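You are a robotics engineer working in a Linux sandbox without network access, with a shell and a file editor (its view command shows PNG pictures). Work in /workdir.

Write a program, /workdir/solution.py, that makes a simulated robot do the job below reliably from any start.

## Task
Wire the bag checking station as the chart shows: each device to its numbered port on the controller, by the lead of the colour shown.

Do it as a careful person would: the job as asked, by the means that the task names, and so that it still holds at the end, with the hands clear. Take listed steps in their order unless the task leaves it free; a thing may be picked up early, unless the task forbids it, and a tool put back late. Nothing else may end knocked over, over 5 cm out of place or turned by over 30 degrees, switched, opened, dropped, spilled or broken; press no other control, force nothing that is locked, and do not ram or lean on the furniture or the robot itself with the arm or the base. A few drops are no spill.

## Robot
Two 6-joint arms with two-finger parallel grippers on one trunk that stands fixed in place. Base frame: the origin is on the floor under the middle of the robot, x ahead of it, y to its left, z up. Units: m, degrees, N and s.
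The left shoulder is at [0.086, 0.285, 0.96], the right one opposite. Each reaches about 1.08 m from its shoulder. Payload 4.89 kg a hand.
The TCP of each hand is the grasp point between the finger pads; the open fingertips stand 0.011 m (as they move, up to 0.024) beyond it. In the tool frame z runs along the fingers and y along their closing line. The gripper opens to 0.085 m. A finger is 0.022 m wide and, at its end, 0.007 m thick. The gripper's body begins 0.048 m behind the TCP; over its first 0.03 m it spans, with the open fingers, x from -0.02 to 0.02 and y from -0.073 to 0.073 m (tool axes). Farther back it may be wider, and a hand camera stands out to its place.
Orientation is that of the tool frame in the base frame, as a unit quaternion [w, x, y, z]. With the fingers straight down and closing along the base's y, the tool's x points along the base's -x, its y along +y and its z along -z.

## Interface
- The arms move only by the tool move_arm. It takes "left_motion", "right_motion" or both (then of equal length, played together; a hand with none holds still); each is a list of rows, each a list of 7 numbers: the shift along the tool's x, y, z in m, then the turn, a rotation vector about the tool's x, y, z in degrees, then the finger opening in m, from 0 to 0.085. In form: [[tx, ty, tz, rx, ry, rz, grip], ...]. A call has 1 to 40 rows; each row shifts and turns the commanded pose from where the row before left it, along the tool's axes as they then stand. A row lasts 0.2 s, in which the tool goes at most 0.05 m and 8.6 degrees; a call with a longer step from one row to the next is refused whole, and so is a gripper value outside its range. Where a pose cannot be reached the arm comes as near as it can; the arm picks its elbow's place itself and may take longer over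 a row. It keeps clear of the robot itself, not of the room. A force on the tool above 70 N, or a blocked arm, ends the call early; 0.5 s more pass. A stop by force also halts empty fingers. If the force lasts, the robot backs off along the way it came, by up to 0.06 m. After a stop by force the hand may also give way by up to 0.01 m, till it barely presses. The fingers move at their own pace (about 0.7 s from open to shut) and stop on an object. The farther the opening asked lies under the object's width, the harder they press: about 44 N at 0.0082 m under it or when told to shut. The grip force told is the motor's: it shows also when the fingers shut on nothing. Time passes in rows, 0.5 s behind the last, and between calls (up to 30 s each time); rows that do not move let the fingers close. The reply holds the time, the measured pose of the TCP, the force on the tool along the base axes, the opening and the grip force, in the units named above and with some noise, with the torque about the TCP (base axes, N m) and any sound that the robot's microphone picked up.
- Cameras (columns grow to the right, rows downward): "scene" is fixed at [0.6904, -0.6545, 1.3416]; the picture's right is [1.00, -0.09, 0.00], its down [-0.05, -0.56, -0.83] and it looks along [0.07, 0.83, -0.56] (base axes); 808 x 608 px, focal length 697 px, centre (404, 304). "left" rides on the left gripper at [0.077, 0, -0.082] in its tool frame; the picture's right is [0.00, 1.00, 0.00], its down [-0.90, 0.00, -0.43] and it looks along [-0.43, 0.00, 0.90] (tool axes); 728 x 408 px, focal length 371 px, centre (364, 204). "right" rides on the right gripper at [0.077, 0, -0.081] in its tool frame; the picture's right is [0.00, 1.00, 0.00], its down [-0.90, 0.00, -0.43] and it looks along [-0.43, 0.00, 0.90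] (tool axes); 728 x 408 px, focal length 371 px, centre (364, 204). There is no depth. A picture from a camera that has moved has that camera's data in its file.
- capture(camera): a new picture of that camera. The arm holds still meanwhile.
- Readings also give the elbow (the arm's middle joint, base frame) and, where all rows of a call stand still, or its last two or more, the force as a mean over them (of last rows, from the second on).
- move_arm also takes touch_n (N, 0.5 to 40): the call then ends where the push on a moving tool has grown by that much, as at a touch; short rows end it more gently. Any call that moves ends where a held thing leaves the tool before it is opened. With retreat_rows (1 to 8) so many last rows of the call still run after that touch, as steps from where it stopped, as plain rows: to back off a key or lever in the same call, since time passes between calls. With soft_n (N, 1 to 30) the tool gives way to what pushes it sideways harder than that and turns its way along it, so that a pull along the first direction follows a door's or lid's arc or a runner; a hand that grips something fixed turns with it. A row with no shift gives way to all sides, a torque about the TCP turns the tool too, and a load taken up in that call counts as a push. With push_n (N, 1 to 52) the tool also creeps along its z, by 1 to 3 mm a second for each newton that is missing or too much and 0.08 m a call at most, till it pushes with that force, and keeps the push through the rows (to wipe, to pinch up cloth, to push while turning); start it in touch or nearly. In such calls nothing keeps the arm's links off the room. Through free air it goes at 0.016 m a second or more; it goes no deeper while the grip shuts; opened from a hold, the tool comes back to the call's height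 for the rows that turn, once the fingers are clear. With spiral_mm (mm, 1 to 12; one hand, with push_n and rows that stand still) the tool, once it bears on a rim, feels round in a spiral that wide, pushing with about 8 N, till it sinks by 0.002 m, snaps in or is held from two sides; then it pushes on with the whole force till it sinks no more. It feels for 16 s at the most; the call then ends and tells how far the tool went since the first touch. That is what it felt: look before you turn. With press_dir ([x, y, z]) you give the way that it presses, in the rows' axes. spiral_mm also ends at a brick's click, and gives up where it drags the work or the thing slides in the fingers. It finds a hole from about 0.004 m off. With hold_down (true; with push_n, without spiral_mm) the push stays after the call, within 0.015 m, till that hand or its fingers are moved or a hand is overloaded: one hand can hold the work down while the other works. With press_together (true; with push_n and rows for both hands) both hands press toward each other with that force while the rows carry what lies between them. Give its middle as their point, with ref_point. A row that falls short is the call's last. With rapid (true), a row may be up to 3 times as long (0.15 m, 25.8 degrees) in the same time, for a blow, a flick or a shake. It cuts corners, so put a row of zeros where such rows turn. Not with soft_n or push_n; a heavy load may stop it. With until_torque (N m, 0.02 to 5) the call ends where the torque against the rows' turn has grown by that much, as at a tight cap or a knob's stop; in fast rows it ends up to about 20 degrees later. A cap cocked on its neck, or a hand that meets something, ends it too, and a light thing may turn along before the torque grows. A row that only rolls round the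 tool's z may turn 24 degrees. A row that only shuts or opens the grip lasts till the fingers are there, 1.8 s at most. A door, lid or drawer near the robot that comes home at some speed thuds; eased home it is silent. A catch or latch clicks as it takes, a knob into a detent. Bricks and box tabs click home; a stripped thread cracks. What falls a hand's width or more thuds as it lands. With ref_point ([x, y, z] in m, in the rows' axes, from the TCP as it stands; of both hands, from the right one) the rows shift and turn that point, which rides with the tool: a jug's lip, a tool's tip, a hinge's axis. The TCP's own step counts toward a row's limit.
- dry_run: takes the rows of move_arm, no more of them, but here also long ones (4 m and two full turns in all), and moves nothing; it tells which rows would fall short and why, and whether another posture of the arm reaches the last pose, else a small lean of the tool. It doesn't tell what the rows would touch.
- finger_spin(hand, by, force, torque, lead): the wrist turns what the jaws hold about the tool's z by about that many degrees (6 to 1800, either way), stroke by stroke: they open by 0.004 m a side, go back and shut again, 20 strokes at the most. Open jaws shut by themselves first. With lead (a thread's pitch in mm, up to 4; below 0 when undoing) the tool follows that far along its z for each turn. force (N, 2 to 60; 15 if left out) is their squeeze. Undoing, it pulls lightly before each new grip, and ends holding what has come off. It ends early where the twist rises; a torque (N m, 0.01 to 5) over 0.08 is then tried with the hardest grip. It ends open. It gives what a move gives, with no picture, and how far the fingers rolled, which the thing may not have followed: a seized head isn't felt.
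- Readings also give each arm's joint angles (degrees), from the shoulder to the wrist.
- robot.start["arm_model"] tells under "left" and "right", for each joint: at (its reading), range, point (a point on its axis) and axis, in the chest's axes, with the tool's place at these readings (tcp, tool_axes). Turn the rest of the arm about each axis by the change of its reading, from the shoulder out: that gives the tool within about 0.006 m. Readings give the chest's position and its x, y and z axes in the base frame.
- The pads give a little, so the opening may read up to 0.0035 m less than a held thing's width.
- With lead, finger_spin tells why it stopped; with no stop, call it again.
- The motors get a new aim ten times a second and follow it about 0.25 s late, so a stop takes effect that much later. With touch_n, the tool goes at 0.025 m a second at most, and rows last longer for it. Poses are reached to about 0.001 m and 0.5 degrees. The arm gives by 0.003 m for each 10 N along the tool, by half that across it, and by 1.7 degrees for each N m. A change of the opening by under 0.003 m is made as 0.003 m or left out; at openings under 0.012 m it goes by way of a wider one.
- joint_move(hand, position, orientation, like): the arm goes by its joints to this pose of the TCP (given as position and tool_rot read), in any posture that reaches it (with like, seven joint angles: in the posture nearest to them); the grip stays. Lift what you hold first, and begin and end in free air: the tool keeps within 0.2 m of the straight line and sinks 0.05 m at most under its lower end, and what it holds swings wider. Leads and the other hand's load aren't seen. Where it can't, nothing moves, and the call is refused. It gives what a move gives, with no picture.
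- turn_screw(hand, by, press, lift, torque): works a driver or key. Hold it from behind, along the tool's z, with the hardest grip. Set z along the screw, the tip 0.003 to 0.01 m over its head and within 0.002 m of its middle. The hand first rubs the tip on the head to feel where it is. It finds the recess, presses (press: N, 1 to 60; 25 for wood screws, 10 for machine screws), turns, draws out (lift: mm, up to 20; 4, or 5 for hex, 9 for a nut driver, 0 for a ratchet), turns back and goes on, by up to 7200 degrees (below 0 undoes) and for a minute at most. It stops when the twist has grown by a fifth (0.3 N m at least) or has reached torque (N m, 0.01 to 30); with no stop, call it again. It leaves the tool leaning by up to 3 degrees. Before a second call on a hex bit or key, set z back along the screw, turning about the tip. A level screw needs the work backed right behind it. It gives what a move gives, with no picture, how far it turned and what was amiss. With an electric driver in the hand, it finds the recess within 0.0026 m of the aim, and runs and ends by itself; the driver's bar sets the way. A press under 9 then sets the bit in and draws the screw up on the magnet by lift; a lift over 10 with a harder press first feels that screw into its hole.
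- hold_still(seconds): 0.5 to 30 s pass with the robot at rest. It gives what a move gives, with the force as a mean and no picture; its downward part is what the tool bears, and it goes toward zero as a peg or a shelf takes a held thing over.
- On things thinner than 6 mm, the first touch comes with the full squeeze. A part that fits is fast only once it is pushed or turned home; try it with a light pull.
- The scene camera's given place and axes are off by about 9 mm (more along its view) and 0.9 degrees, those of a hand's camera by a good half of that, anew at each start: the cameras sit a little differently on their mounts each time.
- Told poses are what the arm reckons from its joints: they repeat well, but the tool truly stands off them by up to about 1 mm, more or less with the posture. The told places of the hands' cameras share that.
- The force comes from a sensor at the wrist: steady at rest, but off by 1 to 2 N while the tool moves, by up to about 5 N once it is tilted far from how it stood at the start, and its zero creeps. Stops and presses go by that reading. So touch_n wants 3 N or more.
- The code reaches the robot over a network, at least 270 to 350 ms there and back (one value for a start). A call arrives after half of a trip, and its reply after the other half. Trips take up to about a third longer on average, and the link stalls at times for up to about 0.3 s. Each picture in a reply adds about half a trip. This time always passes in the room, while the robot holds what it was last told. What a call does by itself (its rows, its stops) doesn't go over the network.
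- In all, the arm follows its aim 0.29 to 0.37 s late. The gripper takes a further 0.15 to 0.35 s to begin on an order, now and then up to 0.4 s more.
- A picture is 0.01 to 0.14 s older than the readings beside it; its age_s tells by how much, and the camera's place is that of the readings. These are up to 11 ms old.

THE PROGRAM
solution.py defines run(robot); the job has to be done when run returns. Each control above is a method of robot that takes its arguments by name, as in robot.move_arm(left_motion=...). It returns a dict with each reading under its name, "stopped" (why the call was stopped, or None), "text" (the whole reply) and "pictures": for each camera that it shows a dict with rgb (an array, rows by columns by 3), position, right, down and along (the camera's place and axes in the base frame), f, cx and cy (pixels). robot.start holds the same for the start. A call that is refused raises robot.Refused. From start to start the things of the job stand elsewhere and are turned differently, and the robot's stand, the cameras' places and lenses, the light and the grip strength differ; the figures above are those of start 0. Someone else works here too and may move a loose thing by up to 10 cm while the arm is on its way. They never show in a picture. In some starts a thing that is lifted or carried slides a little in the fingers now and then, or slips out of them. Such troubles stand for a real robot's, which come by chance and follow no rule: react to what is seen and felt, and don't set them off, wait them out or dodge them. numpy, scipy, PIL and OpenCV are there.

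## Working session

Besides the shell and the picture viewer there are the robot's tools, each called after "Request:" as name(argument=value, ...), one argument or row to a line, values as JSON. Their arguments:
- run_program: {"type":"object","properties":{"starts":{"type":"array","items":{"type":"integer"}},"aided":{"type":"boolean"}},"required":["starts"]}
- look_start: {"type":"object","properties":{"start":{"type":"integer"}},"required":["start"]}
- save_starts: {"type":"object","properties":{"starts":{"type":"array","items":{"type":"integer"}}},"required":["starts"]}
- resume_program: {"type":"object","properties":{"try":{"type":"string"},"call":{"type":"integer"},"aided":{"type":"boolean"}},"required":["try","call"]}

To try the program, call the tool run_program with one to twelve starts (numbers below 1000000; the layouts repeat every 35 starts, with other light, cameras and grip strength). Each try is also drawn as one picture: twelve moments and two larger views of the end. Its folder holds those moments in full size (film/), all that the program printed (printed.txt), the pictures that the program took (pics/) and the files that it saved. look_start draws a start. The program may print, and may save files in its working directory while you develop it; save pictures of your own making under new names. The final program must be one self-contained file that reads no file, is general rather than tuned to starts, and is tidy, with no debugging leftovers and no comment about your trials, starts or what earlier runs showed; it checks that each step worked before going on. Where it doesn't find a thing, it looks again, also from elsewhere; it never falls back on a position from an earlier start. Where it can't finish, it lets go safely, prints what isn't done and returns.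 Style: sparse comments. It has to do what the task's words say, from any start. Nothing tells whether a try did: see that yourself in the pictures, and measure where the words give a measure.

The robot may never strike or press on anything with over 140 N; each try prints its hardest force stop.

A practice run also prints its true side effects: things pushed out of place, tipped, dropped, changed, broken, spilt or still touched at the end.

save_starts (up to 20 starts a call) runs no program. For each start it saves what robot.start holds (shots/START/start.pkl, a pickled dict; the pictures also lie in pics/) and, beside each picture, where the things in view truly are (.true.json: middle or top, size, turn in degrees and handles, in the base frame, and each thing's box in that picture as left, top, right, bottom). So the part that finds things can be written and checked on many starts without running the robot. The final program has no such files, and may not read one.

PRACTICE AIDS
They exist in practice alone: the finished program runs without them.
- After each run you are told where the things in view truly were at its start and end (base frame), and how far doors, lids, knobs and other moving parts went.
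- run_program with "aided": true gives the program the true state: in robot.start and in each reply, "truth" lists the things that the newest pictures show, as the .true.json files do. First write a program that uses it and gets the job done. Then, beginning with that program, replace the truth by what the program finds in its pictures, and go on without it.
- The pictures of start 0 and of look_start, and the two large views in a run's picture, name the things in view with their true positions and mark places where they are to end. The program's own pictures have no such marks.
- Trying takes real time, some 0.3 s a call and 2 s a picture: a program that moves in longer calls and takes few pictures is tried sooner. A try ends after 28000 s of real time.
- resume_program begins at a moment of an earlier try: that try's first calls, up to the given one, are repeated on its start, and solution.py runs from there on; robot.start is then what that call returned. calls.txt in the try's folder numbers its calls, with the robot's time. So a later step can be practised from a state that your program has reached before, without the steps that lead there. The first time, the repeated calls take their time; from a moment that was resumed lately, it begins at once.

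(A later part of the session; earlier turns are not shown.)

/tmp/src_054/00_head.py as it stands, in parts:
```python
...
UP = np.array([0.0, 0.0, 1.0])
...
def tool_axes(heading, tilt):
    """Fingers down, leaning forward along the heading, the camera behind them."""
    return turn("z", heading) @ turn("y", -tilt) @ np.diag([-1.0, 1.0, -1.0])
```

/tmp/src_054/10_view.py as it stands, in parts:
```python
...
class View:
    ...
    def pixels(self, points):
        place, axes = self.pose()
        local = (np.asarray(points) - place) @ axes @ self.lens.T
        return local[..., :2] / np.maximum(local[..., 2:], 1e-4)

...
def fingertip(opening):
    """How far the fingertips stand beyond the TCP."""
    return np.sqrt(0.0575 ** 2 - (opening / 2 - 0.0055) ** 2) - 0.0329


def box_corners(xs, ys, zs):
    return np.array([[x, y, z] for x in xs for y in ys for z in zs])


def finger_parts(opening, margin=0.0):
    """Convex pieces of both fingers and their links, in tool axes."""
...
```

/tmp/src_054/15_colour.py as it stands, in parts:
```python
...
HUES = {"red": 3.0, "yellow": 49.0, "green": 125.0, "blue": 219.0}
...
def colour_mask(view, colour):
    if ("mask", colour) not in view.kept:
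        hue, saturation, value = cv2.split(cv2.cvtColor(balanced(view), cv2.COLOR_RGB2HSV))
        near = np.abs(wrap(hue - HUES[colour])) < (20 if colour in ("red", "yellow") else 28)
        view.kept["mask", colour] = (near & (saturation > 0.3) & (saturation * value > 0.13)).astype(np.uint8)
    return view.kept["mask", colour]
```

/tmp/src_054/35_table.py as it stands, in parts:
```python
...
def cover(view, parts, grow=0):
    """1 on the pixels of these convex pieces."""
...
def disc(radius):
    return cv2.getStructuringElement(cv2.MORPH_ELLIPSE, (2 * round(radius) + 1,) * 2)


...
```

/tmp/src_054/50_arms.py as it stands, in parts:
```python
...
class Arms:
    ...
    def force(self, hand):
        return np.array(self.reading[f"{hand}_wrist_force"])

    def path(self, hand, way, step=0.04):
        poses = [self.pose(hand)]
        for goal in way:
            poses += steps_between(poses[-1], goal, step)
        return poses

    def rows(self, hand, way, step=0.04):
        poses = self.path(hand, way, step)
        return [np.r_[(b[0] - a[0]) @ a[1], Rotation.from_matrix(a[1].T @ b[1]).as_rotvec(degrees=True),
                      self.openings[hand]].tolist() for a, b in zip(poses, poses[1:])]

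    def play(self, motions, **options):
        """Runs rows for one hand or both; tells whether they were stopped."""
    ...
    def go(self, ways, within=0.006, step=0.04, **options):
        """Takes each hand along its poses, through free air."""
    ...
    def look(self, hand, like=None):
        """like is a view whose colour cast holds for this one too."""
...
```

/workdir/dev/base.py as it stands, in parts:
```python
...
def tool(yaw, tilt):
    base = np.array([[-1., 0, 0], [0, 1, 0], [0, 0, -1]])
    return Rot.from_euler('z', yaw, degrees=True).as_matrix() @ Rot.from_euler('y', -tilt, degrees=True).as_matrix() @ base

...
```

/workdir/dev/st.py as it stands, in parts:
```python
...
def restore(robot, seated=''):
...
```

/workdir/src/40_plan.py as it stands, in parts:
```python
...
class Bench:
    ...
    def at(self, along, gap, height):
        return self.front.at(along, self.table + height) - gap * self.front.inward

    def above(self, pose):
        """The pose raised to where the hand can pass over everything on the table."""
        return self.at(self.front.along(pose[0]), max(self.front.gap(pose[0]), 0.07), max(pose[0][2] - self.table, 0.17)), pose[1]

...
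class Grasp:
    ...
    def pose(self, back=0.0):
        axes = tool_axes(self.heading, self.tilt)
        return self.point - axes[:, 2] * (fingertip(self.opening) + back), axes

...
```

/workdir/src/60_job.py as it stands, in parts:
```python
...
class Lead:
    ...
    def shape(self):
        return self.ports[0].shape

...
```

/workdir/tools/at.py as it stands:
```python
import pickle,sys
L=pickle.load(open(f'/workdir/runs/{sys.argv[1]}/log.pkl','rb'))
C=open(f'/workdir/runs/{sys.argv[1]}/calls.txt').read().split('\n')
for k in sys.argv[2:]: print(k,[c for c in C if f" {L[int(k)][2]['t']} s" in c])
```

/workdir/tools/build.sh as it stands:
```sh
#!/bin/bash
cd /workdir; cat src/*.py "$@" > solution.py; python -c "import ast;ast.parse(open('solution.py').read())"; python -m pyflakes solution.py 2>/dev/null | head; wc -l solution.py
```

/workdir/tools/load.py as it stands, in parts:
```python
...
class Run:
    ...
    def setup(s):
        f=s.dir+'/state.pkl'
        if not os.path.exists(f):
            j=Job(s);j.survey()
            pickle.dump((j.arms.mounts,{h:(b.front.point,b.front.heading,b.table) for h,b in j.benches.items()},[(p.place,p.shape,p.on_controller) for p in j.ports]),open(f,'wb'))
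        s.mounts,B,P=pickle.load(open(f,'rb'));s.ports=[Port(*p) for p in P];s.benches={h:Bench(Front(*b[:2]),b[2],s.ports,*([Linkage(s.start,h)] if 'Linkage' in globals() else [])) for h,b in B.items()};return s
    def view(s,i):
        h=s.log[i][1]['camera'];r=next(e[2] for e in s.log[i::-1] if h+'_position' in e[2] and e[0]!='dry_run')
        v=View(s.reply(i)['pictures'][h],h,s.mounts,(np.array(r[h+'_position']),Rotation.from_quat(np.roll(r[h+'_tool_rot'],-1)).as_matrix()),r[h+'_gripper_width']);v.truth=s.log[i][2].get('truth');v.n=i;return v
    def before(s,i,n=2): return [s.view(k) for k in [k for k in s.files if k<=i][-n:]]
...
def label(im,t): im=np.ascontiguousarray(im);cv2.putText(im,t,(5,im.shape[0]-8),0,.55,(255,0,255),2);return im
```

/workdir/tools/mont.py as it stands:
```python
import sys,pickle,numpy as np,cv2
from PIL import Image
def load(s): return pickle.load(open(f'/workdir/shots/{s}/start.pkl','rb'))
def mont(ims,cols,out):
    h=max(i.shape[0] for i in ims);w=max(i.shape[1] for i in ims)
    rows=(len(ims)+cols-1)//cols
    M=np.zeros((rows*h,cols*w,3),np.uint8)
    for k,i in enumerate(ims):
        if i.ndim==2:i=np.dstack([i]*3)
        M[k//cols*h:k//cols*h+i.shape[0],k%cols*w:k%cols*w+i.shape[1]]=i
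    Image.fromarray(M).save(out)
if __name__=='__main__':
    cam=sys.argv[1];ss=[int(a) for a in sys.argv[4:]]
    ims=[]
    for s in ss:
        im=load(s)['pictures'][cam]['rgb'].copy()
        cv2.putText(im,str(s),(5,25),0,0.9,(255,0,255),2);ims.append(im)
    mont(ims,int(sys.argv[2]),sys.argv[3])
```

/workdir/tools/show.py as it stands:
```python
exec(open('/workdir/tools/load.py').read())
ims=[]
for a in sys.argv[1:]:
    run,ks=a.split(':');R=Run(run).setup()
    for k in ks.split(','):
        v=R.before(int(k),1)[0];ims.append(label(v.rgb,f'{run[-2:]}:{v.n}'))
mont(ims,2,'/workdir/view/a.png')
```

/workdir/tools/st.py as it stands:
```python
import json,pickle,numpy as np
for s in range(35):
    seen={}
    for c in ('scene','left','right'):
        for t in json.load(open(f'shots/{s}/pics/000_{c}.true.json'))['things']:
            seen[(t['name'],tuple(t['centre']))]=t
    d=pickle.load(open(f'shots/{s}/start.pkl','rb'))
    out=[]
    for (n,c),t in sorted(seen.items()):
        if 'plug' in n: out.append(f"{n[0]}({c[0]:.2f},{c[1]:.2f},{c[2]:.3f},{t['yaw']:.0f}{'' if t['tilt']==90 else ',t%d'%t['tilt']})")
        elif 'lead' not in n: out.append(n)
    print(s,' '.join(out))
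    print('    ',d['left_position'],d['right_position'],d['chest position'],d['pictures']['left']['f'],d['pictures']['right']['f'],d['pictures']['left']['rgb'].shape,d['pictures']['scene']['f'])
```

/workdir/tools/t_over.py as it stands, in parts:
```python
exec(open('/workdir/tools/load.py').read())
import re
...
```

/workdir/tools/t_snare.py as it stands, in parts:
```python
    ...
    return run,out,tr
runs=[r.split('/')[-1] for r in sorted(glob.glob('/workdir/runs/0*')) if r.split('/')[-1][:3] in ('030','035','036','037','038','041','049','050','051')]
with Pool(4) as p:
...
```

```bash
cd /workdir && awk '$1>=190 && $1<=235' runs/059_start364/trace.txt | cut -c1-170; python - <<'E'
import pickle,numpy as np
L=pickle.load(open('/workdir/runs/059_start364/log.pkl','rb'))
for i in range(204,222):
    n,kw,r=L[i]
    print(i,n,{k:(len(v) if isinstance(v,list) else v) for k,v in kw.items()},r.get('t'),r.get('right_position'),r.get('right_wrist_force'),r.get('right_gripper_width'),r.get('heard'))
E
python tools/show.py 059_start364:204,206,208,216,218,220; ls runs | grep -c start; ls -d runs/*/log.pkl | wc -l
```

```text
192   find_plugs  -> g(0.8751,0.1982,0.7469 h81 p-1 r1 f0.50) 
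192   plan_grasp  -> None 
192   best  -> D(s0.160 G(0.821,0.026 h55 t0 w0.016 c0) swing-15 draw0.12 -> g(0.8105,0.0971,0.7469 h57 p0 r0 f0.00)) 
194   cord_offset  -> [-0.0004, 0.0003, 0.0] 
196   feel  -> True [0.8205 0.0263 0.7646] F[1.1, -0.5, 1.8]
196   come_down  -> True 
197   grip right 0.0000 -> None (0.0036, 37.6)
199   grip right 0.0156 -> None (0.0156, 0.1)
200 STEP green
206   find_plugs  -> g(0.8145,0.0948,0.7468 h76 p6 r-3 f0.54) g(0.8299,0.0822,0.7468 h54 p-3 r-1 f0.53) 
206   plan_grasp  -> None 
206   plan_grasp  -> None 
206   best  -> D(s0.030 G(0.802,0.036 h63 t0 w0.016 c0) swing-60 draw0.12 -> g(0.7100,0.0853,0.7468 h-5 p0 r0 f0.00)) 
208   cord_offset  -> [-0.004, 0.002, 0.0] 
210   feel  -> True [0.7984 0.0388 0.7644] F[1.0, -0.7, 1.6]
210   come_down  -> True 
211   grip right 0.0000 -> None (0.0036, 37.4)
213   grip right 0.0156 -> None (0.0151, 0.1)
214 STEP green
215   play None [0.7308 0.1182 0.9318] [0.5, -0.5, 0.5] thud 
220   find_plugs  -> g(0.6991,0.1107,0.7469 h40 p5 r2 f0.56) g(0.6895,0.1258,0.7468 h44 p1 r-1 f0.25) 
220   plan_grasp  -> None 
220   plan_grasp  -> None 
220   best  -> D(s0.170 G(0.679,-0.054 h-57 t0 w0.016 c0) swing15 draw0.05 -> g(0.7060,0.0612,0.7469 h98 p0 r0 f0.00)) 
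222   cord_offset  -> [0.0, 0.0, 0.0] 
224   feel  -> True [ 0.6784 -0.0533  0.7644] F[1.1, -0.5, 1.4]
224   come_down  -> True 
225   grip right 0.0000 -> None (0.0032, 38.0)
227   grip right 0.0152 -> None (0.0151, 0.0)
228 STEP green
234   find_plugs  -> g(0.6857,0.0794,0.7469 h83 p4 r17 f0.63) g(0.6980,0.0549,0.7468 h66 p4 r2 f0.50) 
234   plan_grasp  -> None 
234   plan_grasp  -> None 
234   best  -> D(s0.060 G(0.675,-0.024 h-67 t0 w0.016 c0) swing0 draw0.12 -> g(0.6643,-0.0602,0.7468 h69 p0 r0 f0.00)) 
204 capture {'camera': 'right'} None None None None None
205 move_arm {'right_motion': 4} 474.3 [0.7, 0.0567, 0.9397] [1.1, -1.2, 1.3] 0.0852 None
206 capture {'camera': 'right'} None None None None None
207 move_arm {'right_motion': 12} 480.4 [0.8021, 0.0367, 0.8045] [1.2, -0.8, 0.3] 0.0404 None
208 capture {'camera': 'right'} None None None None None
209 move_arm {'right_motion': 1} 482.9 [0.7978, 0.0384, 0.7873] [0.7, -0.7, 0.8] 0.0156 None
210 move_arm {'right_motion': 10, 'touch_n': 3.5} 485.9 [0.7984, 0.0388, 0.7644] [1.0, -0.7, 1.6] 0.0156 None
211 move_arm {'right_motion': 2} 487.9 [0.7984, 0.0388, 0.7644] [0.9, -1.2, 0.8] 0.0036 None
212 move_arm {'right_motion': 16, 'touch_n': 5.5} 496.8 [0.6569, 0.0907, 0.7796] [2.7, -0.6, 0.3] 0.0036 None
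213 move_arm {'right_motion': 2} 498.6 [0.6568, 0.0908, 0.7796] [1.8, -1.0, 0.0] 0.0151 None
214 move_arm {'right_motion': 5} 500.6 [0.6621, 0.0898, 0.907] [19.1, 2.5, -9.4] 0.0156 None
215 move_arm {'right_motion': 3} 502.9 [0.7308, 0.1182, 0.9318] [0.5, -0.5, 0.5] 0.0848 thud
216 capture {'camera': 'right'} None None None None None
217 move_arm {'right_motion': 5} 505.5 [0.7253, 0.0176, 1.0695] [1.1, -0.9, 1.1] 0.0848 None
218 capture {'camera': 'right'} None None None None None
219 move_arm {'right_motion': 4} 507.9 [0.7002, 0.0562, 0.9397] [1.6, -1.6, 1.4] 0.0848 None
220 capture {'camera': 'right'} None None None None None
221 move_arm {'right_motion': 12} 513.9 [0.6795, -0.0533, 0.8054] [1.0, -0.7, 0.9] 0.04 None
189
178
```

View /workdir/view/a.png

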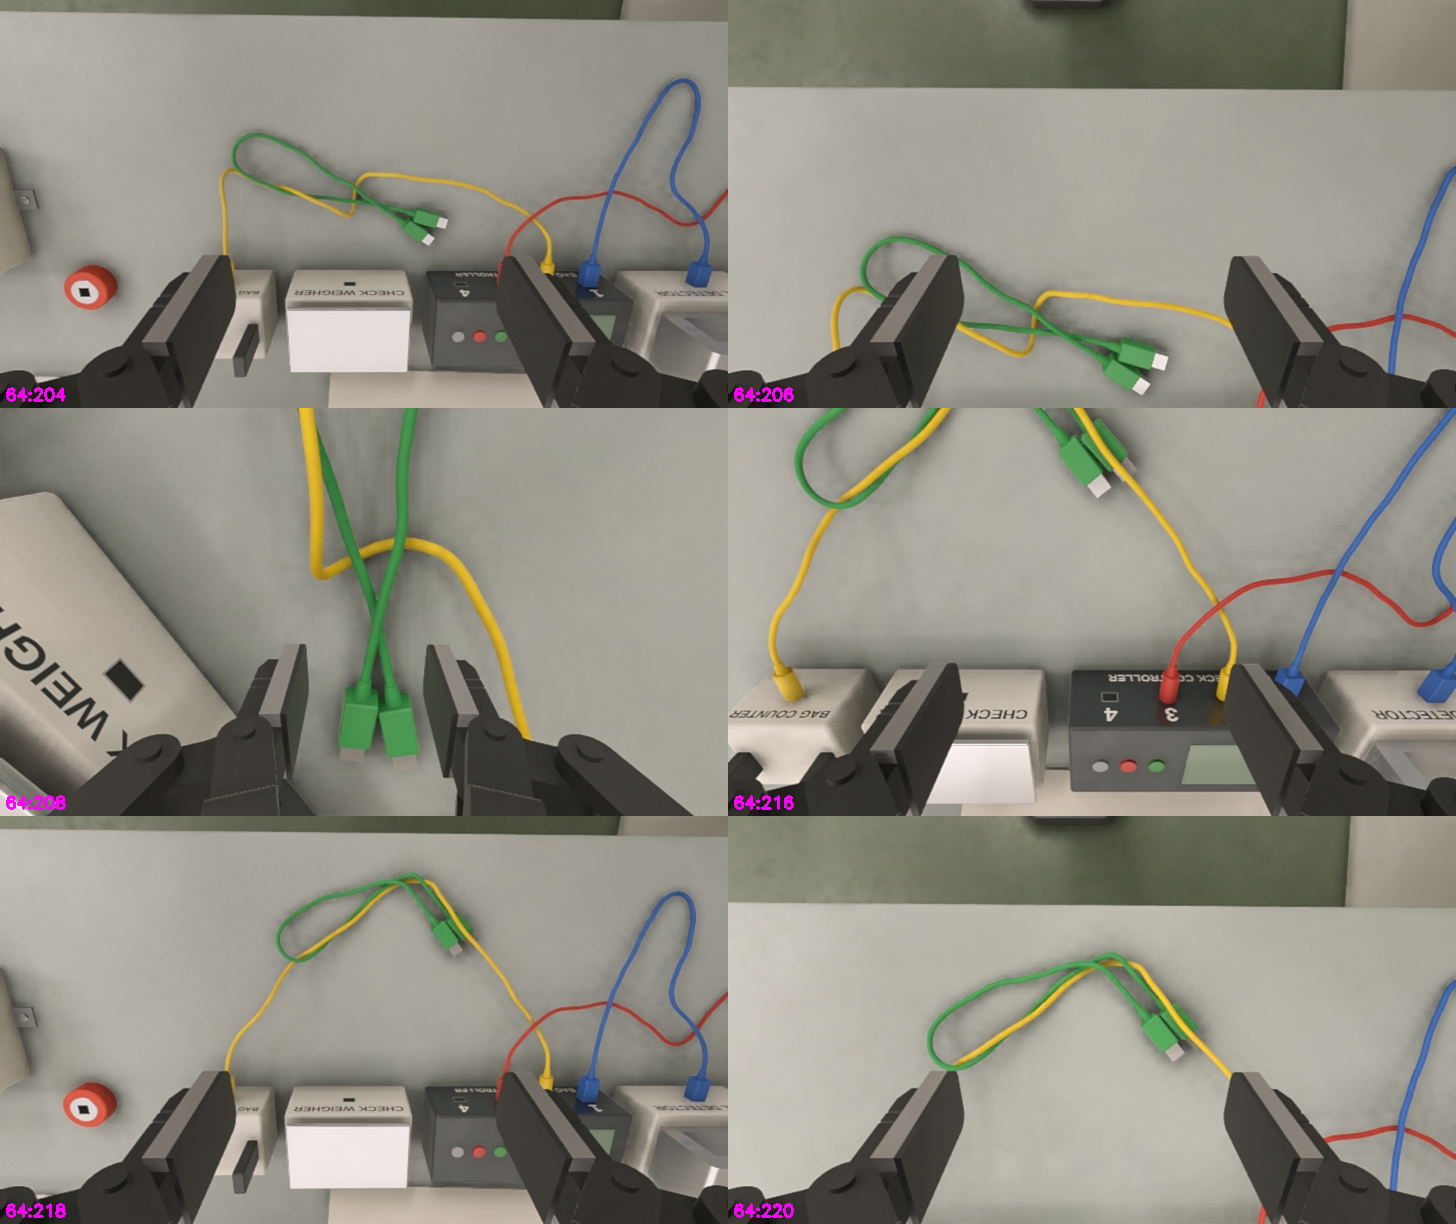

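```bash
cd /workdir && cat tools/res.sh tools/mkst.py dev/e13.py; cat dev/st.py | cut -c1-300; python tools/at.py 059_start341 170; python tools/at.py 059_start364 213; python tools/at.py 059_start341 163
```

```text
#!/bin/bash
# res.sh RUN seated lead
cd /workdir; python tools/mkst.py $1; echo "SEATED='$2'; LEAD=$3" >> dev/st.py; tools/build.sh dev/st.py dev/e13.py dev/hook.py
import pickle,numpy as np,sys
d='/workdir/runs/'+sys.argv[1]
M,B,P=pickle.load(open(d+'/state.pkl','rb'))
l=lambda x: x.tolist() if isinstance(x,(np.ndarray,np.generic)) else x
s=({h:l(m) for h,m in M.items()},{h:[l(x) for x in b] for h,b in B.items()},[[l(x) for x in p] for p in P])
log=pickle.load(open(d+'/log.pkl','rb'))
open('/workdir/dev/st.py','w').write('\nSTATE='+repr(s)+'\nARM='+repr({k:log[0][2][k] for k in ('arm_model','chest position','chest axes')})+'''
_L=Linkage.__init__
Linkage.__init__=lambda s,st,h:_L(s,ARM,h)
def restore(robot, seated=''):
    job = Job(robot); A = job.arms
    M, B, P = STATE
    A.mounts.update({h: np.array(m) for h, m in M.items()}); job.ports += [Port(np.array(p[0]), *p[1:]) for p in P]
    job.benches = {h: Bench(Front(np.array(b[0]), b[1]), b[2], job.ports, job.linkages[h]) for h, b in B.items()}
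    p = job.ports
    job.leads = [Lead('blue', 1, [p[2], p[1]], 'left'), Lead('yellow', 2, [p[3], p[7]], 'right'), Lead('red', 3, [p[4], p[0]], 'left'), Lead('green', 4, [p[5], p[6]], 'right')]
    for lead in job.leads:
        for port in lead.ports:
            if str(p.index(port)) in seated: port.seated = lead.colour; port.used = True
    for h in HANDS: A.openings[h] = 0.0 if A.reading[h + '_gripper_force'] > 10 else min(0.085, A.width(h))
    return job
''')

def run(robot):
    job = restore(robot, SEATED); lead = job.leads[LEAD]
    pickle.dump((job.arms.mounts, {h: (b.front.point, b.front.heading, b.table) for h, b in job.benches.items()}, [(p.place, p.shape, p.on_controller) for p in job.ports]), open('state.pkl', 'wb'))
    for _ in range(14):
        if not lead.open_ports or not job.attempt(job.step, lead): break
    job.finish()

STATE=({'left': [-0.004288066234968077, 6.20456665102865e-05, -0.005416951332856732, -0.000770326158311654, 0.0020406424051971177, -0.0041424290066745155], 'right': [-7.902307454634319e-06, -0.004619521508539819, -0.010764892165082864, -0.0005238192976885682, 0.0018159693837085215, 0.004886124686641
ARM={'arm_model': {'left': {'at': [-17.07, -11.97, 0.0, 119.5, 107.51, 89.99, -16.96], 'range': [[-170.0, 170.0], [-95.0, 112.0], [0.0, 0.0], [2.0, 164.0], [-66.0, 273.0], [-170.0, 170.0], [-175.0, 175.0]], 'point': [[0.06, 0.42, 0.0], [0.1005, 0.2881, 0.0], [0.1005, 0.2881, 0.0], [-0.0222, 0.3874, 
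_L=Linkage.__init__
Linkage.__init__=lambda s,st,h:_L(s,ARM,h)
def restore(robot, seated=''):
    job = Job(robot); A = job.arms
    M, B, P = STATE
    A.mounts.update({h: np.array(m) for h, m in M.items()}); job.ports += [Port(np.array(p[0]), *p[1:]) for p in P]
    job.benches = {h: Bench(Front(np.array(b[0]), b[1]), b[2], job.ports, job.linkages[h]) for h, b in B.items()}
    p = job.ports
    job.leads = [Lead('blue', 1, [p[2], p[1]], 'left'), Lead('yellow', 2, [p[3], p[7]], 'right'), Lead('red', 3, [p[4], p[0]], 'left'), Lead('green', 4, [p[5], p[6]], 'right')]
    for lead in job.leads:
        for port in lead.ports:
            if str(p.index(port)) in seated: port.seated = lead.colour; port.used = True
    for h in HANDS: A.openings[h] = 0.0 if A.reading[h + '_gripper_force'] > 10 else min(0.085, A.width(h))
    return job
SEATED='012347'; LEAD=3
170 ['170 377.6 s move_arm']
213 ['213 498.6 s move_arm']Traceback (most recent call last):
  File "/workdir/tools/at.py", line 4, in <module>
    for k in sys.argv[2:]: print(k,[c for c in C if f" {L[int(k)][2]['t']} s" in c])
                                                        ~~~~~~~~~~~~^^^^^
KeyError: 't'
```

```bash
cd /workdir && cp -r src /tmp/src_059 && python tools/mkst.py 059_start341 && cat > dev/e21.py <<'E'

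def run(robot):
    job = restore(robot, '567'); A = job.arms; hand = 'right'; bench = job.benches[hand]
    place, axes = A.pose(hand)
    back = place - 0.05 * axes[:, 2], axes
    top = bench.above(back)
    st = A.play({hand: A.rows(hand, [back, top])}, touch_n=8)
    print(st, A.pose(hand)[0], A.force(hand), A.reading['right_ft_torque'], A.reading['t'], A.reading['stopped'])
    robot.capture(camera='right'); robot.capture(camera='scene')
    p = A.pose(hand)[0]
    A.go({'left': [(np.array([0.62, 0.33, 0.93]), tool_axes(-80, 35))]}, within=0.03)
    robot.capture(camera='left')
    A.go({'left': [(p + np.array([0.02, 0.2, -0.03]), tool_axes(-90, 60))]}, within=0.03)
    robot.capture(camera='left')
E
tools/build.sh dev/st.py dev/e21.py
```

```text
1920 solution.py
```

Request:
resume_program(
  try="059_start341",
  call=170,
)

```text
start 341: the program ran to its end; ended at 392 s after 7 calls; force stops 0; side effects: check green lead is still touched; picture: runs/060_start341/film.png
truly, at the start (base frame, m): blue lead middle [0.665, 0.343, 0.743]; blue plug middle [0.665, 0.206, 0.747], turned -170.0 degrees; blue plug middle [0.713, 0.214, 0.747], turned -170.0 degrees; yellow lead middle [0.712, -0.125, 0.743]; yellow plug middle [0.662, 0.032, 0.747], turned 9.0 degrees; yellow plug middle [0.709, 0.04, 0.747], turned 9.0 degrees; red lead middle [0.774, 0.39, 0.743]; red plug middle [0.764, 0.225, 0.747], turned -175.0 degrees; red plug middle [0.812, 0.229, 0.747], turned -175.0 degrees; green lead middle [0.818, -0.014, 0.743]; green plug middle [0.764, 0.112, 0.747], turned 13.0 degrees; green plug middle [0.811, 0.123, 0.747], turned 13.0 degrees
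truly, at the end (base frame, m): blue lead middle [0.665, 0.343, 0.743]; blue plug middle [0.665, 0.206, 0.747], turned -170.0 degrees; blue plug middle [0.713, 0.214, 0.747], turned -170.0 degrees; yellow lead middle [0.665, -0.182, 0.749]; yellow plug middle [0.68, 0.029, 0.747], turned -19.0 degrees; yellow plug middle [0.87, -0.235, 0.778], turned -90.0 degrees; red lead middle [0.774, 0.39, 0.743]; red plug middle [0.764, 0.225, 0.747], turned -175.0 degrees; red plug middle [0.812, 0.229, 0.747], turned -175.0 degrees; green lead middle [0.757, -0.023, 0.836]; green plug middle [0.872, -0.095, 0.778], turned -91.0 degrees; green plug middle [0.872, 0.034, 0.78], turned 93.0 degrees
True [ 6.713e-01 -4.000e-04  8.817e-01] [ 3.6  1.2 -3.5] [-0.07, -0.01, 0.06] 383.8 stopped in row 5 (right hand): the force on the tool changed by as much as was asked; the commanded pose now lies on the row's line, as far along as the tool got
```

```bash
cd /workdir && ls runs/060_start341/pics && python - <<'E'
import cv2,glob,numpy as np
fs=sorted(glob.glob('/workdir/runs/060_start341/pics/*.png'))[-4:]
ims=[cv2.imread(f) for f in fs]
ims=[cv2.resize(i,(728,408)) if i.shape[0]!=408 else i for i in ims]
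cv2.imwrite('/workdir/view/a.png',np.vstack([np.hstack(ims[:2]),np.hstack(ims[2:])]))
print(fs)
E
```

```text
209_right.json
209_right.png
210_scene.json
210_scene.png
212_left.json
212_left.png
214_left.json
214_left.png
['/workdir/runs/060_start341/pics/209_right.png', '/workdir/runs/060_start341/pics/210_scene.png', '/workdir/runs/060_start341/pics/212_left.png', '/workdir/runs/060_start341/pics/214_left.png']
```

View /workdir/view/a.png

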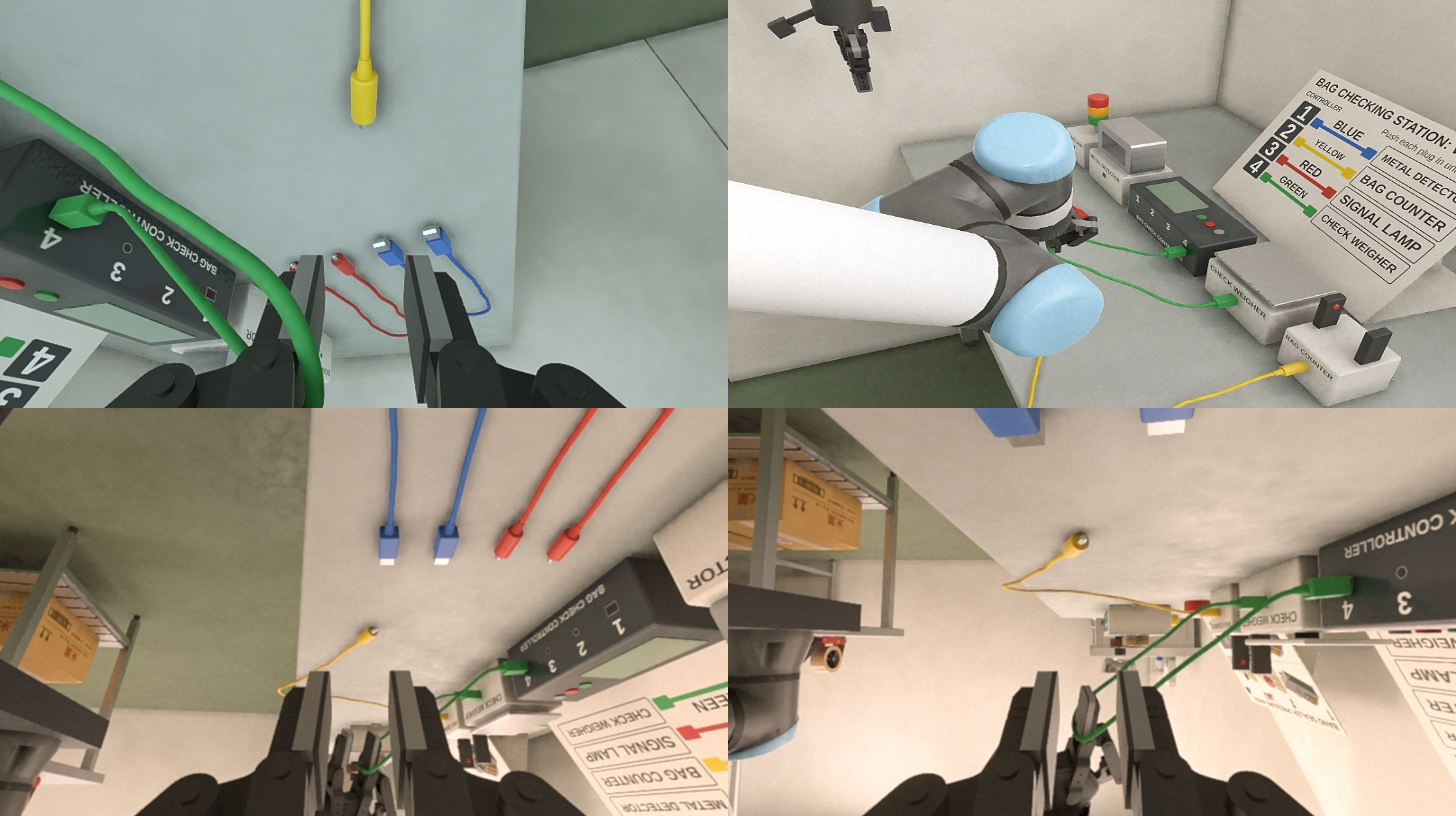

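```bash
cd /workdir && cat tools/load.py | head -60; cat > tools/t_hang.py <<'E'
exec(open('/workdir/tools/load.py').read())
from multiprocessing import Pool
def on_fingers(view, shrink=0.0015):
    place, axes = view.tool
    parts = finger_parts(view.opening)
    out=[]
    for sel in ((0,4),(0,1,4,5),(0,1,2,3,4,5,6,7)):
        fingers = cv2.erode(cover(view, [place + parts[k] @ axes.T for k in sel]), disc(7))
        out.append(max(int((colour_mask(view, c) & fingers).sum()) for c in HUES))
    return out
def work(run):
    out=[]
    try:
        R=Run(run).setup()
        for i,(n,kw,r) in enumerate(R.log):
            if n=='capture' and i>43:
                v=R.before(i,1)[0]
                if v.tool[0][2]>0.74+0.14 or v.opening>0.035: out.append((run,i,round(v.opening,3),round(v.tool[0][2]-.74,2),on_fingers(v)))
    except Exception as e: print(run,repr(e))
    return out
runs=[r.split('/')[-1] for r in sorted(glob.glob('/workdir/runs/0*')) if r.split('/')[-1][:3] in ('049','050','051','053','054','059')]
N=0
with Pool(4) as p:
    for out in p.imap(work,runs):
        N+=len(out)
        for o in out:
            if o[4][1]>0: print(o,flush=True)
print(N)
E
timeout 560 python tools/t_hang.py | tail -60
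```

```text
import glob,pickle,sys,time
sys.path.insert(0,'/workdir/tools')
from mont import mont
import os
for f in sorted(glob.glob('/workdir/src/*.py')): exec(compile(open(f).read(),f,'exec'))
def survey(run):
    L=pickle.load(open(f'/workdir/runs/{run}/log.pkl','rb'));mounts={h:np.zeros(6) for h in HANDS};V={}
    for e in L:
        v=View(e['reply']['pictures'][e['cam']],e['cam'],mounts,e['pose'],.085);v.truth=e['reply'].get('truth');V[e['cam'],e['tag']]=v
    return V,mounts
np.set_printoptions(suppress=True,linewidth=160,precision=4)
def calibrated(s):
    V,M=survey(f'008_start{s}');m,fr=pickle.load(open('/workdir/view/cal.pkl','rb'))[s];M.update(m)
    return V,{h:Front(*fr[h]) for h in fr}

from PIL import Image
SH={'red':'round','yellow':'round','green':'square','blue':'square'}
class Run:
    def __init__(s,run):
        s.dir=f'/workdir/runs/{run}';s.log=pickle.load(open(s.dir+'/log.pkl','rb'));s.i=0;s.start=s.log[0][2];s.Refused=RuntimeError
        s.files={int(os.path.basename(f).split('_')[0]):f for f in glob.glob(s.dir+'/pics/*.png') if not os.path.basename(f).startswith('000')}
        caps=[i for i,e in enumerate(s.log) if e[0]=='capture'];s.files=dict(zip(caps,[s.files[k] for k in sorted(s.files)]))
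    def reply(s,i):
        name,kw,r=s.log[i];r=dict(r)
        if name=='capture': r['pictures']={kw['camera']:dict(r['pictures'][kw['camera']],rgb=np.array(Image.open(s.files[i]).convert('RGB')))}
        return r
    def __getattr__(s,name):
        if name not in ('move_arm','capture','dry_run','hold_still','joint_move'): raise AttributeError(name)
        def call(**kw):
            s.i+=1;assert s.log[s.i][0]==name,(s.i,name,s.log[s.i][0]);return s.reply(s.i)
        return call
    def setup(s):
        f=s.dir+'/state.pkl'
        if not os.path.exists(f):
            j=Job(s);j.survey()
            pickle.dump((j.arms.mounts,{h:(b.front.point,b.front.heading,b.table) for h,b in j.benches.items()},[(p.place,p.shape,p.on_controller) for p in j.ports]),open(f,'wb'))
        s.mounts,B,P=pickle.load(open(f,'rb'));s.ports=[Port(*p) for p in P];s.benches={h:Bench(Front(*b[:2]),b[2],s.ports,*([Linkage(s.start,h)] if 'Linkage' in globals() else [])) for h,b in B.items()};return s
    def view(s,i):
        h=s.log[i][1]['camera'];r=next(e[2] for e in s.log[i::-1] if h+'_position' in e[2] and e[0]!='dry_run')
        v=View(s.reply(i)['pictures'][h],h,s.mounts,(np.array(r[h+'_position']),Rotation.from_quat(np.roll(r[h+'_tool_rot'],-1)).as_matrix()),r[h+'_gripper_width']);v.truth=s.log[i][2].get('truth');v.n=i;return v
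    def before(s,i,n=2): return [s.view(k) for k in [k for k in s.files if k<=i][-n:]]
def top(v,z=.742):
    return np.ascontiguousarray(v.flatten(v.rgb,np.array([.92,.65,z]),np.array([0,-.001,0]),np.array([-.001,0,0]),(1050,360)))
def px(p): p=np.asarray(p);return np.stack([(.65-p[...,1])*1e3,(.92-p[...,0])*1e3],-1).round().astype(np.int32)
def dplug(im,p,c): cv2.polylines(im,[cv2.convexHull(px(p.points(p.model.body)))],True,c,1);cv2.line(im,tuple(px(p.place)),tuple(px(p.tip())),c,1)
def dgrasp(im,g,c):
    R=g.pose()[1]
    for s in (-1,1): cv2.polylines(im,[cv2.convexHull(px(g.point+box_corners((-.011,.011),(s*g.opening/2,s*(g.opening/2+.007)),(0,))@R.T))],True,c,1)
def crop(im,h): return im[:,:680] if h=='left' else im[:,370:]
def label(im,t): im=np.ascontiguousarray(im);cv2.putText(im,t,(5,im.shape[0]-8),0,.55,(255,0,255),2);return im
('059_start364', 92, 0.085, np.float64(0.19), [0, 216, 216])
('059_start364', 94, 0.085, np.float64(0.33), [15, 15, 15])
('059_start364', 96, 0.085, np.float64(0.2), [37, 407, 407])
('059_start364', 98, 0.04, np.float64(0.07), [0, 152, 152])
('059_start364', 106, 0.085, np.float64(0.19), [0, 205, 205])
('059_start364', 108, 0.085, np.float64(0.33), [18, 18, 18])
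('059_start364', 110, 0.085, np.float64(0.2), [41, 125, 125])
('059_start364', 112, 0.04, np.float64(0.07), [23, 362, 362])
('059_start364', 126, 0.085, np.float64(0.19), [0, 211, 211])
('059_start364', 128, 0.085, np.float64(0.33), [37, 37, 37])
('059_start364', 130, 0.085, np.float64(0.2), [35, 35, 35])
('059_start364', 132, 0.04, np.float64(0.07), [0, 431, 443])
('059_start364', 146, 0.085, np.float64(0.19), [0, 190, 190])
('059_start364', 148, 0.085, np.float64(0.33), [17, 17, 17])
('059_start364', 150, 0.085, np.float64(0.2), [34, 34, 34])
('059_start364', 152, 0.04, np.float64(0.07), [0, 570, 576])
('059_start364', 167, 0.085, np.float64(0.19), [0, 260, 260])
('059_start364', 169, 0.085, np.float64(0.33), [33, 33, 33])
('059_start364', 171, 0.085, np.float64(0.2), [48, 48, 48])
('059_start364', 173, 0.04, np.float64(0.07), [0, 1000, 1040])
('059_start364', 188, 0.085, np.float64(0.19), [6, 6, 6])
('059_start364', 190, 0.085, np.float64(0.33), [27, 27, 27])
('059_start364', 192, 0.085, np.float64(0.2), [83, 206, 261])
('059_start364', 194, 0.04, np.float64(0.07), [128, 131, 183])
('059_start364', 202, 0.085, np.float64(0.19), [1, 1, 1])
('059_start364', 204, 0.085, np.float64(0.33), [36, 36, 36])
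('059_start364', 206, 0.085, np.float64(0.2), [113, 227, 278])
('059_start364', 208, 0.04, np.float64(0.06), [0, 341, 493])
('059_start364', 216, 0.085, np.float64(0.19), [8, 8, 8])
('059_start364', 218, 0.085, np.float64(0.33), [68, 68, 68])
('059_start364', 220, 0.085, np.float64(0.2), [83, 224, 244])
('059_start364', 222, 0.04, np.float64(0.07), [18, 18, 18])
('059_start364', 230, 0.085, np.float64(0.19), [22, 22, 22])
('059_start364', 232, 0.085, np.float64(0.33), [46, 46, 46])
('059_start364', 234, 0.085, np.float64(0.2), [71, 210, 210])
('059_start364', 236, 0.04, np.float64(0.07), [3, 3, 3])
('059_start364', 244, 0.085, np.float64(0.19), [26, 26, 26])
('059_start364', 246, 0.085, np.float64(0.33), [38, 38, 38])
('059_start364', 248, 0.085, np.float64(0.2), [86, 214, 214])
('059_start364', 250, 0.04, np.float64(0.07), [88, 88, 91])
('059_start364', 258, 0.085, np.float64(0.19), [5, 5, 5])
('059_start364', 260, 0.085, np.float64(0.33), [20, 20, 20])
('059_start364', 262, 0.085, np.float64(0.2), [75, 224, 224])
('059_start364', 265, 0.04, np.float64(0.07), [204, 207, 253])
('059_start364', 281, 0.085, np.float64(0.19), [20, 20, 20])
('059_start364', 283, 0.085, np.float64(0.33), [14, 14, 14])
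('059_start364', 285, 0.085, np.float64(0.2), [72, 211, 211])
('059_start364', 287, 0.04, np.float64(0.07), [0, 37, 103])
('059_start364', 295, 0.085, np.float64(0.19), [22, 22, 22])
('059_start364', 297, 0.085, np.float64(0.33), [43, 43, 43])
('059_start364', 299, 0.085, np.float64(0.2), [76, 223, 223])
('059_start364', 301, 0.04, np.float64(0.07), [20, 228, 311])
('059_start364', 309, 0.085, np.float64(0.19), [15, 15, 15])
('059_start364', 311, 0.085, np.float64(0.33), [14, 14, 14])
('059_start364', 313, 0.085, np.float64(0.2), [78, 216, 216])
('059_start364', 315, 0.04, np.float64(0.07), [0, 31, 53])
('059_start364', 335, 0.085, np.float64(0.15), [67, 1020, 1020])
('059_start364', 338, 0.085, np.float64(0.15), [20, 20, 20])
('059_start364', 376, 0.085, np.float64(0.15), [161, 394, 399])
2507
```

```bash
cd /workdir && cat > tools/t_sil.py <<'E'
exec(open('/workdir/tools/load.py').read())
ims=[]
for a in sys.argv[1:]:
    run,ks=a.split(':');R=Run(run).setup()
    for k in ks.split(','):
        v=R.before(int(k),1)[0];im=v.rgb.copy();place,axes=v.tool
        for j,p in enumerate(finger_parts(v.opening)):
            if j%4<2: cv2.polylines(im,[cv2.convexHull(np.clip(v.pixels(place+p@axes.T),-3e3,3e3).astype(np.int32))],True,(255,0,255) if j%4==0 else (0,255,255),1)
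        ims.append(label(im,f'{run[-2:]}:{v.n}'))
mont(ims,2,'/workdir/view/a.png')
E
python tools/t_sil.py 059_start364:96,173,335,376 059_start341:173,177
```

```text
(no output)
```

View /workdir/view/a.png

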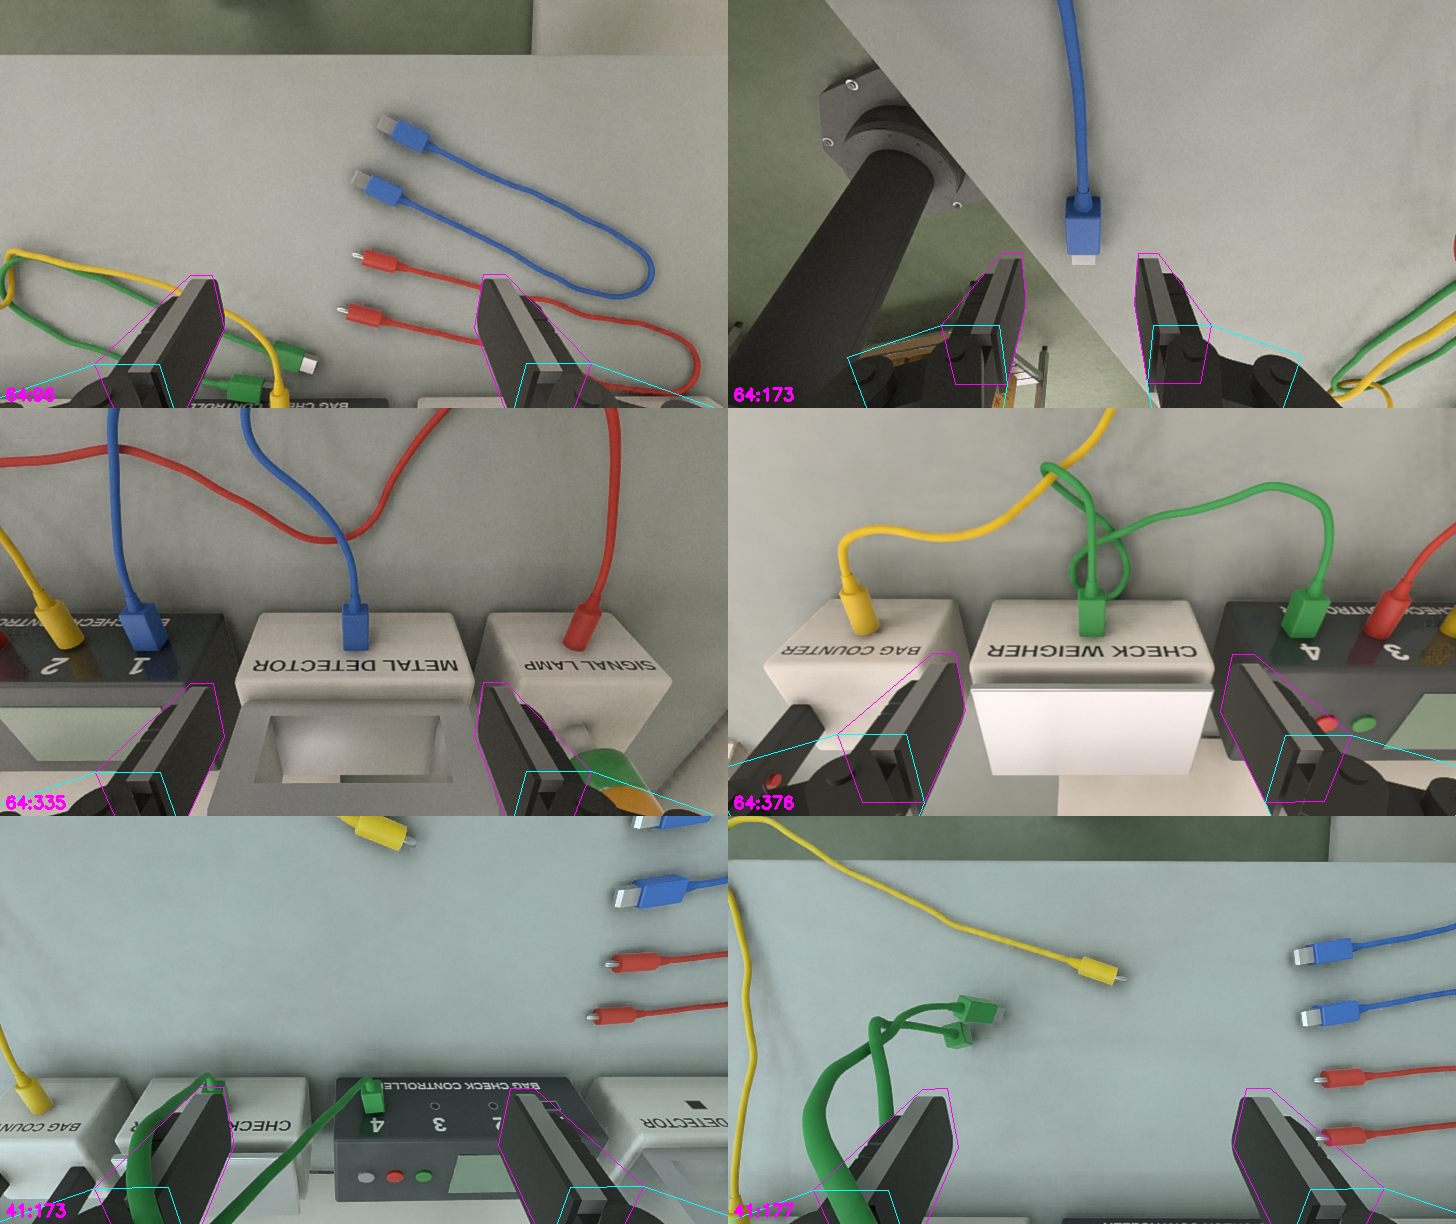

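```bash
cd /workdir && python - <<'E'
s=open('tools/t_hang.py').read()
a=s.index('def on_fingers');b=s.index('def work')
s=s[:a]+'''def on_fingers(view):
    (place, axes), half, tip = view.tool, view.opening / 2, fingertip(view.opening)
    out=[]
    for x,y0,y1,z1 in ((0.006,0.002,0.005,0.05),(0.008,0.001,0.006,0.05),(0.006,0.002,0.005,0.04)):
        core = box_corners((-x, x), (half + y0, half + y1), (tip - 0.006, tip - z1))
        fingers = cover(view, [place + core * [1, side, 1] @ axes.T for side in (1, -1)])
        out.append(max(int((colour_mask(view, c) & fingers).sum()) for c in HUES))
    return out
'''+s[b:]
s=s.replace("if o[4][1]>0","if o[4][0]>15")
open('tools/t_hang.py','w').write(s)
E
timeout 560 python tools/t_hang.py | tail -50
```

```text
('049_start271', 188, 0.04, np.float64(0.07), [83, 193, 22])
('049_start271', 263, 0.04, np.float64(0.07), [16, 88, 4])
('050_start274', 321, 0.04, np.float64(0.07), [33, 84, 0])
('051_start318', 86, 0.04, np.float64(0.07), [27, 107, 0])
('054_start329', 370, 0.04, np.float64(0.07), [25, 127, 0])
('059_start341', 173, 0.083, np.float64(0.19), [370, 749, 365])
('059_start341', 175, 0.085, np.float64(0.34), [1043, 1521, 1052])
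('059_start341', 177, 0.085, np.float64(0.2), [136, 382, 136])
('059_start364', 152, 0.04, np.float64(0.07), [28, 119, 0])
2507
```

```bash
cd /workdir && cat > dev/e22.py <<'E'

def fcount(view):
    (place, axes), half, tip = view.tool, view.opening / 2, fingertip(view.opening)
    core = box_corners((-0.006, 0.006), (half + 0.002, half + 0.005), (tip - 0.006, tip - 0.042))
    fingers = cover(view, [place + core * [1, side, 1] @ axes.T for side in (1, -1)])
    return max(int((colour_mask(view, colour) & fingers).sum()) for colour in HUES)

def run(robot):
    job = restore(robot, '567'); A = job.arms; hand = 'right'; bench = job.benches[hand]
    place, axes = A.pose(hand)
    def say(t, st): print(t, st, A.pose(hand)[0].round(3), A.force(hand), A.reading['t'], A.reading.get('heard'), fcount(A.look(hand)))
    if place[2] < bench.table + 0.15:
        back = place - 0.05 * axes[:, 2], axes
        top = bench.above(back)
        say('rise', A.play({hand: A.rows(hand, [back, top])}, touch_n=8))
    along = bench.front.along(A.pose(hand)[0])
    for lean in LEANS:
        axes = Rotation.from_rotvec(lean * bench.front.inward, degrees=True).as_matrix() @ tool_axes(bench.front.heading, 0)
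        low = bench.at(along, 0.12, 0.07), axes
        say(f'low {lean}', A.play({hand: A.rows(hand, [(low[0] + 0.02 * UP, A.pose(hand)[1])])}))
        A.openings[hand] = 0.085
        say(f'low {lean}', A.play({hand: A.rows(hand, [low])}, touch_n=8))
        st = A.play({hand: A.rows(hand, [(low[0] - 0.07 * axes[:, 2], axes), (bench.at(along, 0.12, 0.3) - 0.07 * axes[:, 2] * [1, 1, 0], axes)])}, touch_n=8)
        say(f'away {lean}', st)
        if not st and fcount(A.look(hand)) < 60: break
E
echo "LEANS=(0,45,-45)" > dev/p.py; tools/build.sh dev/st.py dev/p.py dev/e22.py; cat > tools/pics.py <<'E'
import cv2,glob,numpy as np,sys,os
d=sorted(glob.glob('/workdir/runs/'+sys.argv[1]+'*'))[0]
fs=[f for f in sorted(glob.glob(d+'/pics/*.png')) if not os.path.basename(f).startswith('000')]
fs=fs[-int(sys.argv[2]):] if len(sys.argv)>2 else fs
ims=[cv2.putText(cv2.resize(cv2.imread(f),(485,272)),os.path.basename(f)[:-4],(5,265),0,.5,(255,0,255),2) for f in fs]
while len(ims)%3: ims.append(np.zeros_like(ims[0]))
cv2.imwrite('/workdir/view/a.png',np.vstack([np.hstack(ims[k:k+3]) for k in range(0,len(ims),3)]))
E
```

```text
1932 solution.py
```

Request:
resume_program(
  try="059_start341",
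  call=170,
)

```text
start 341: the program ran to its end; ended at 402 s after 9 calls; force stops 0; side effects: none; picture: runs/061_start341/film.png
truly, at the start (base frame, m): blue lead middle [0.665, 0.343, 0.743]; blue plug middle [0.665, 0.206, 0.747], turned -170.0 degrees; blue plug middle [0.713, 0.214, 0.747], turned -170.0 degrees; yellow lead middle [0.712, -0.125, 0.743]; yellow plug middle [0.662, 0.032, 0.747], turned 9.0 degrees; yellow plug middle [0.709, 0.04, 0.747], turned 9.0 degrees; red lead middle [0.774, 0.39, 0.743]; red plug middle [0.764, 0.225, 0.747], turned -175.0 degrees; red plug middle [0.812, 0.229, 0.747], turned -175.0 degrees; green lead middle [0.818, -0.014, 0.743]; green plug middle [0.764, 0.112, 0.747], turned 13.0 degrees; green plug middle [0.811, 0.123, 0.747], turned 13.0 degrees
truly, at the end (base frame, m): blue lead middle [0.665, 0.343, 0.743]; blue plug middle [0.665, 0.206, 0.747], turned -170.0 degrees; blue plug middle [0.713, 0.214, 0.747], turned -170.0 degrees; yellow lead middle [0.665, -0.182, 0.749]; yellow plug middle [0.68, 0.029, 0.747], turned -19.0 degrees; yellow plug middle [0.87, -0.235, 0.778], turned -90.0 degrees; red lead middle [0.774, 0.39, 0.743]; red plug middle [0.764, 0.225, 0.747], turned -175.0 degrees; red plug middle [0.812, 0.229, 0.747], turned -175.0 degrees; green lead middle [0.751, -0.023, 0.766]; green plug middle [0.872, -0.095, 0.778], turned -91.0 degrees; green plug middle [0.871, 0.034, 0.778], turned 93.0 degrees; wiring chart middle [1.132, 0.03, 0.873], turned -95.0 degrees
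rise True [ 0.671 -0.     0.882] [ 3.6  1.2 -3.5] 383.8 None 1005
low 0 False [ 0.764 -0.001  0.831] [-1.  -0.5  0.1] 386.1 None 52
low 0 False [ 0.766 -0.001  0.81 ] [-1.   0.3  0.2] 389.8 None 960
away 0 False [ 7.650e-01 -1.000e-03  1.039e+00] [-0.4  1.1 -0.7] 400.4 None 0
```

```bash
cd /workdir && python tools/pics.py 061 5
```

```text
(no output)
```

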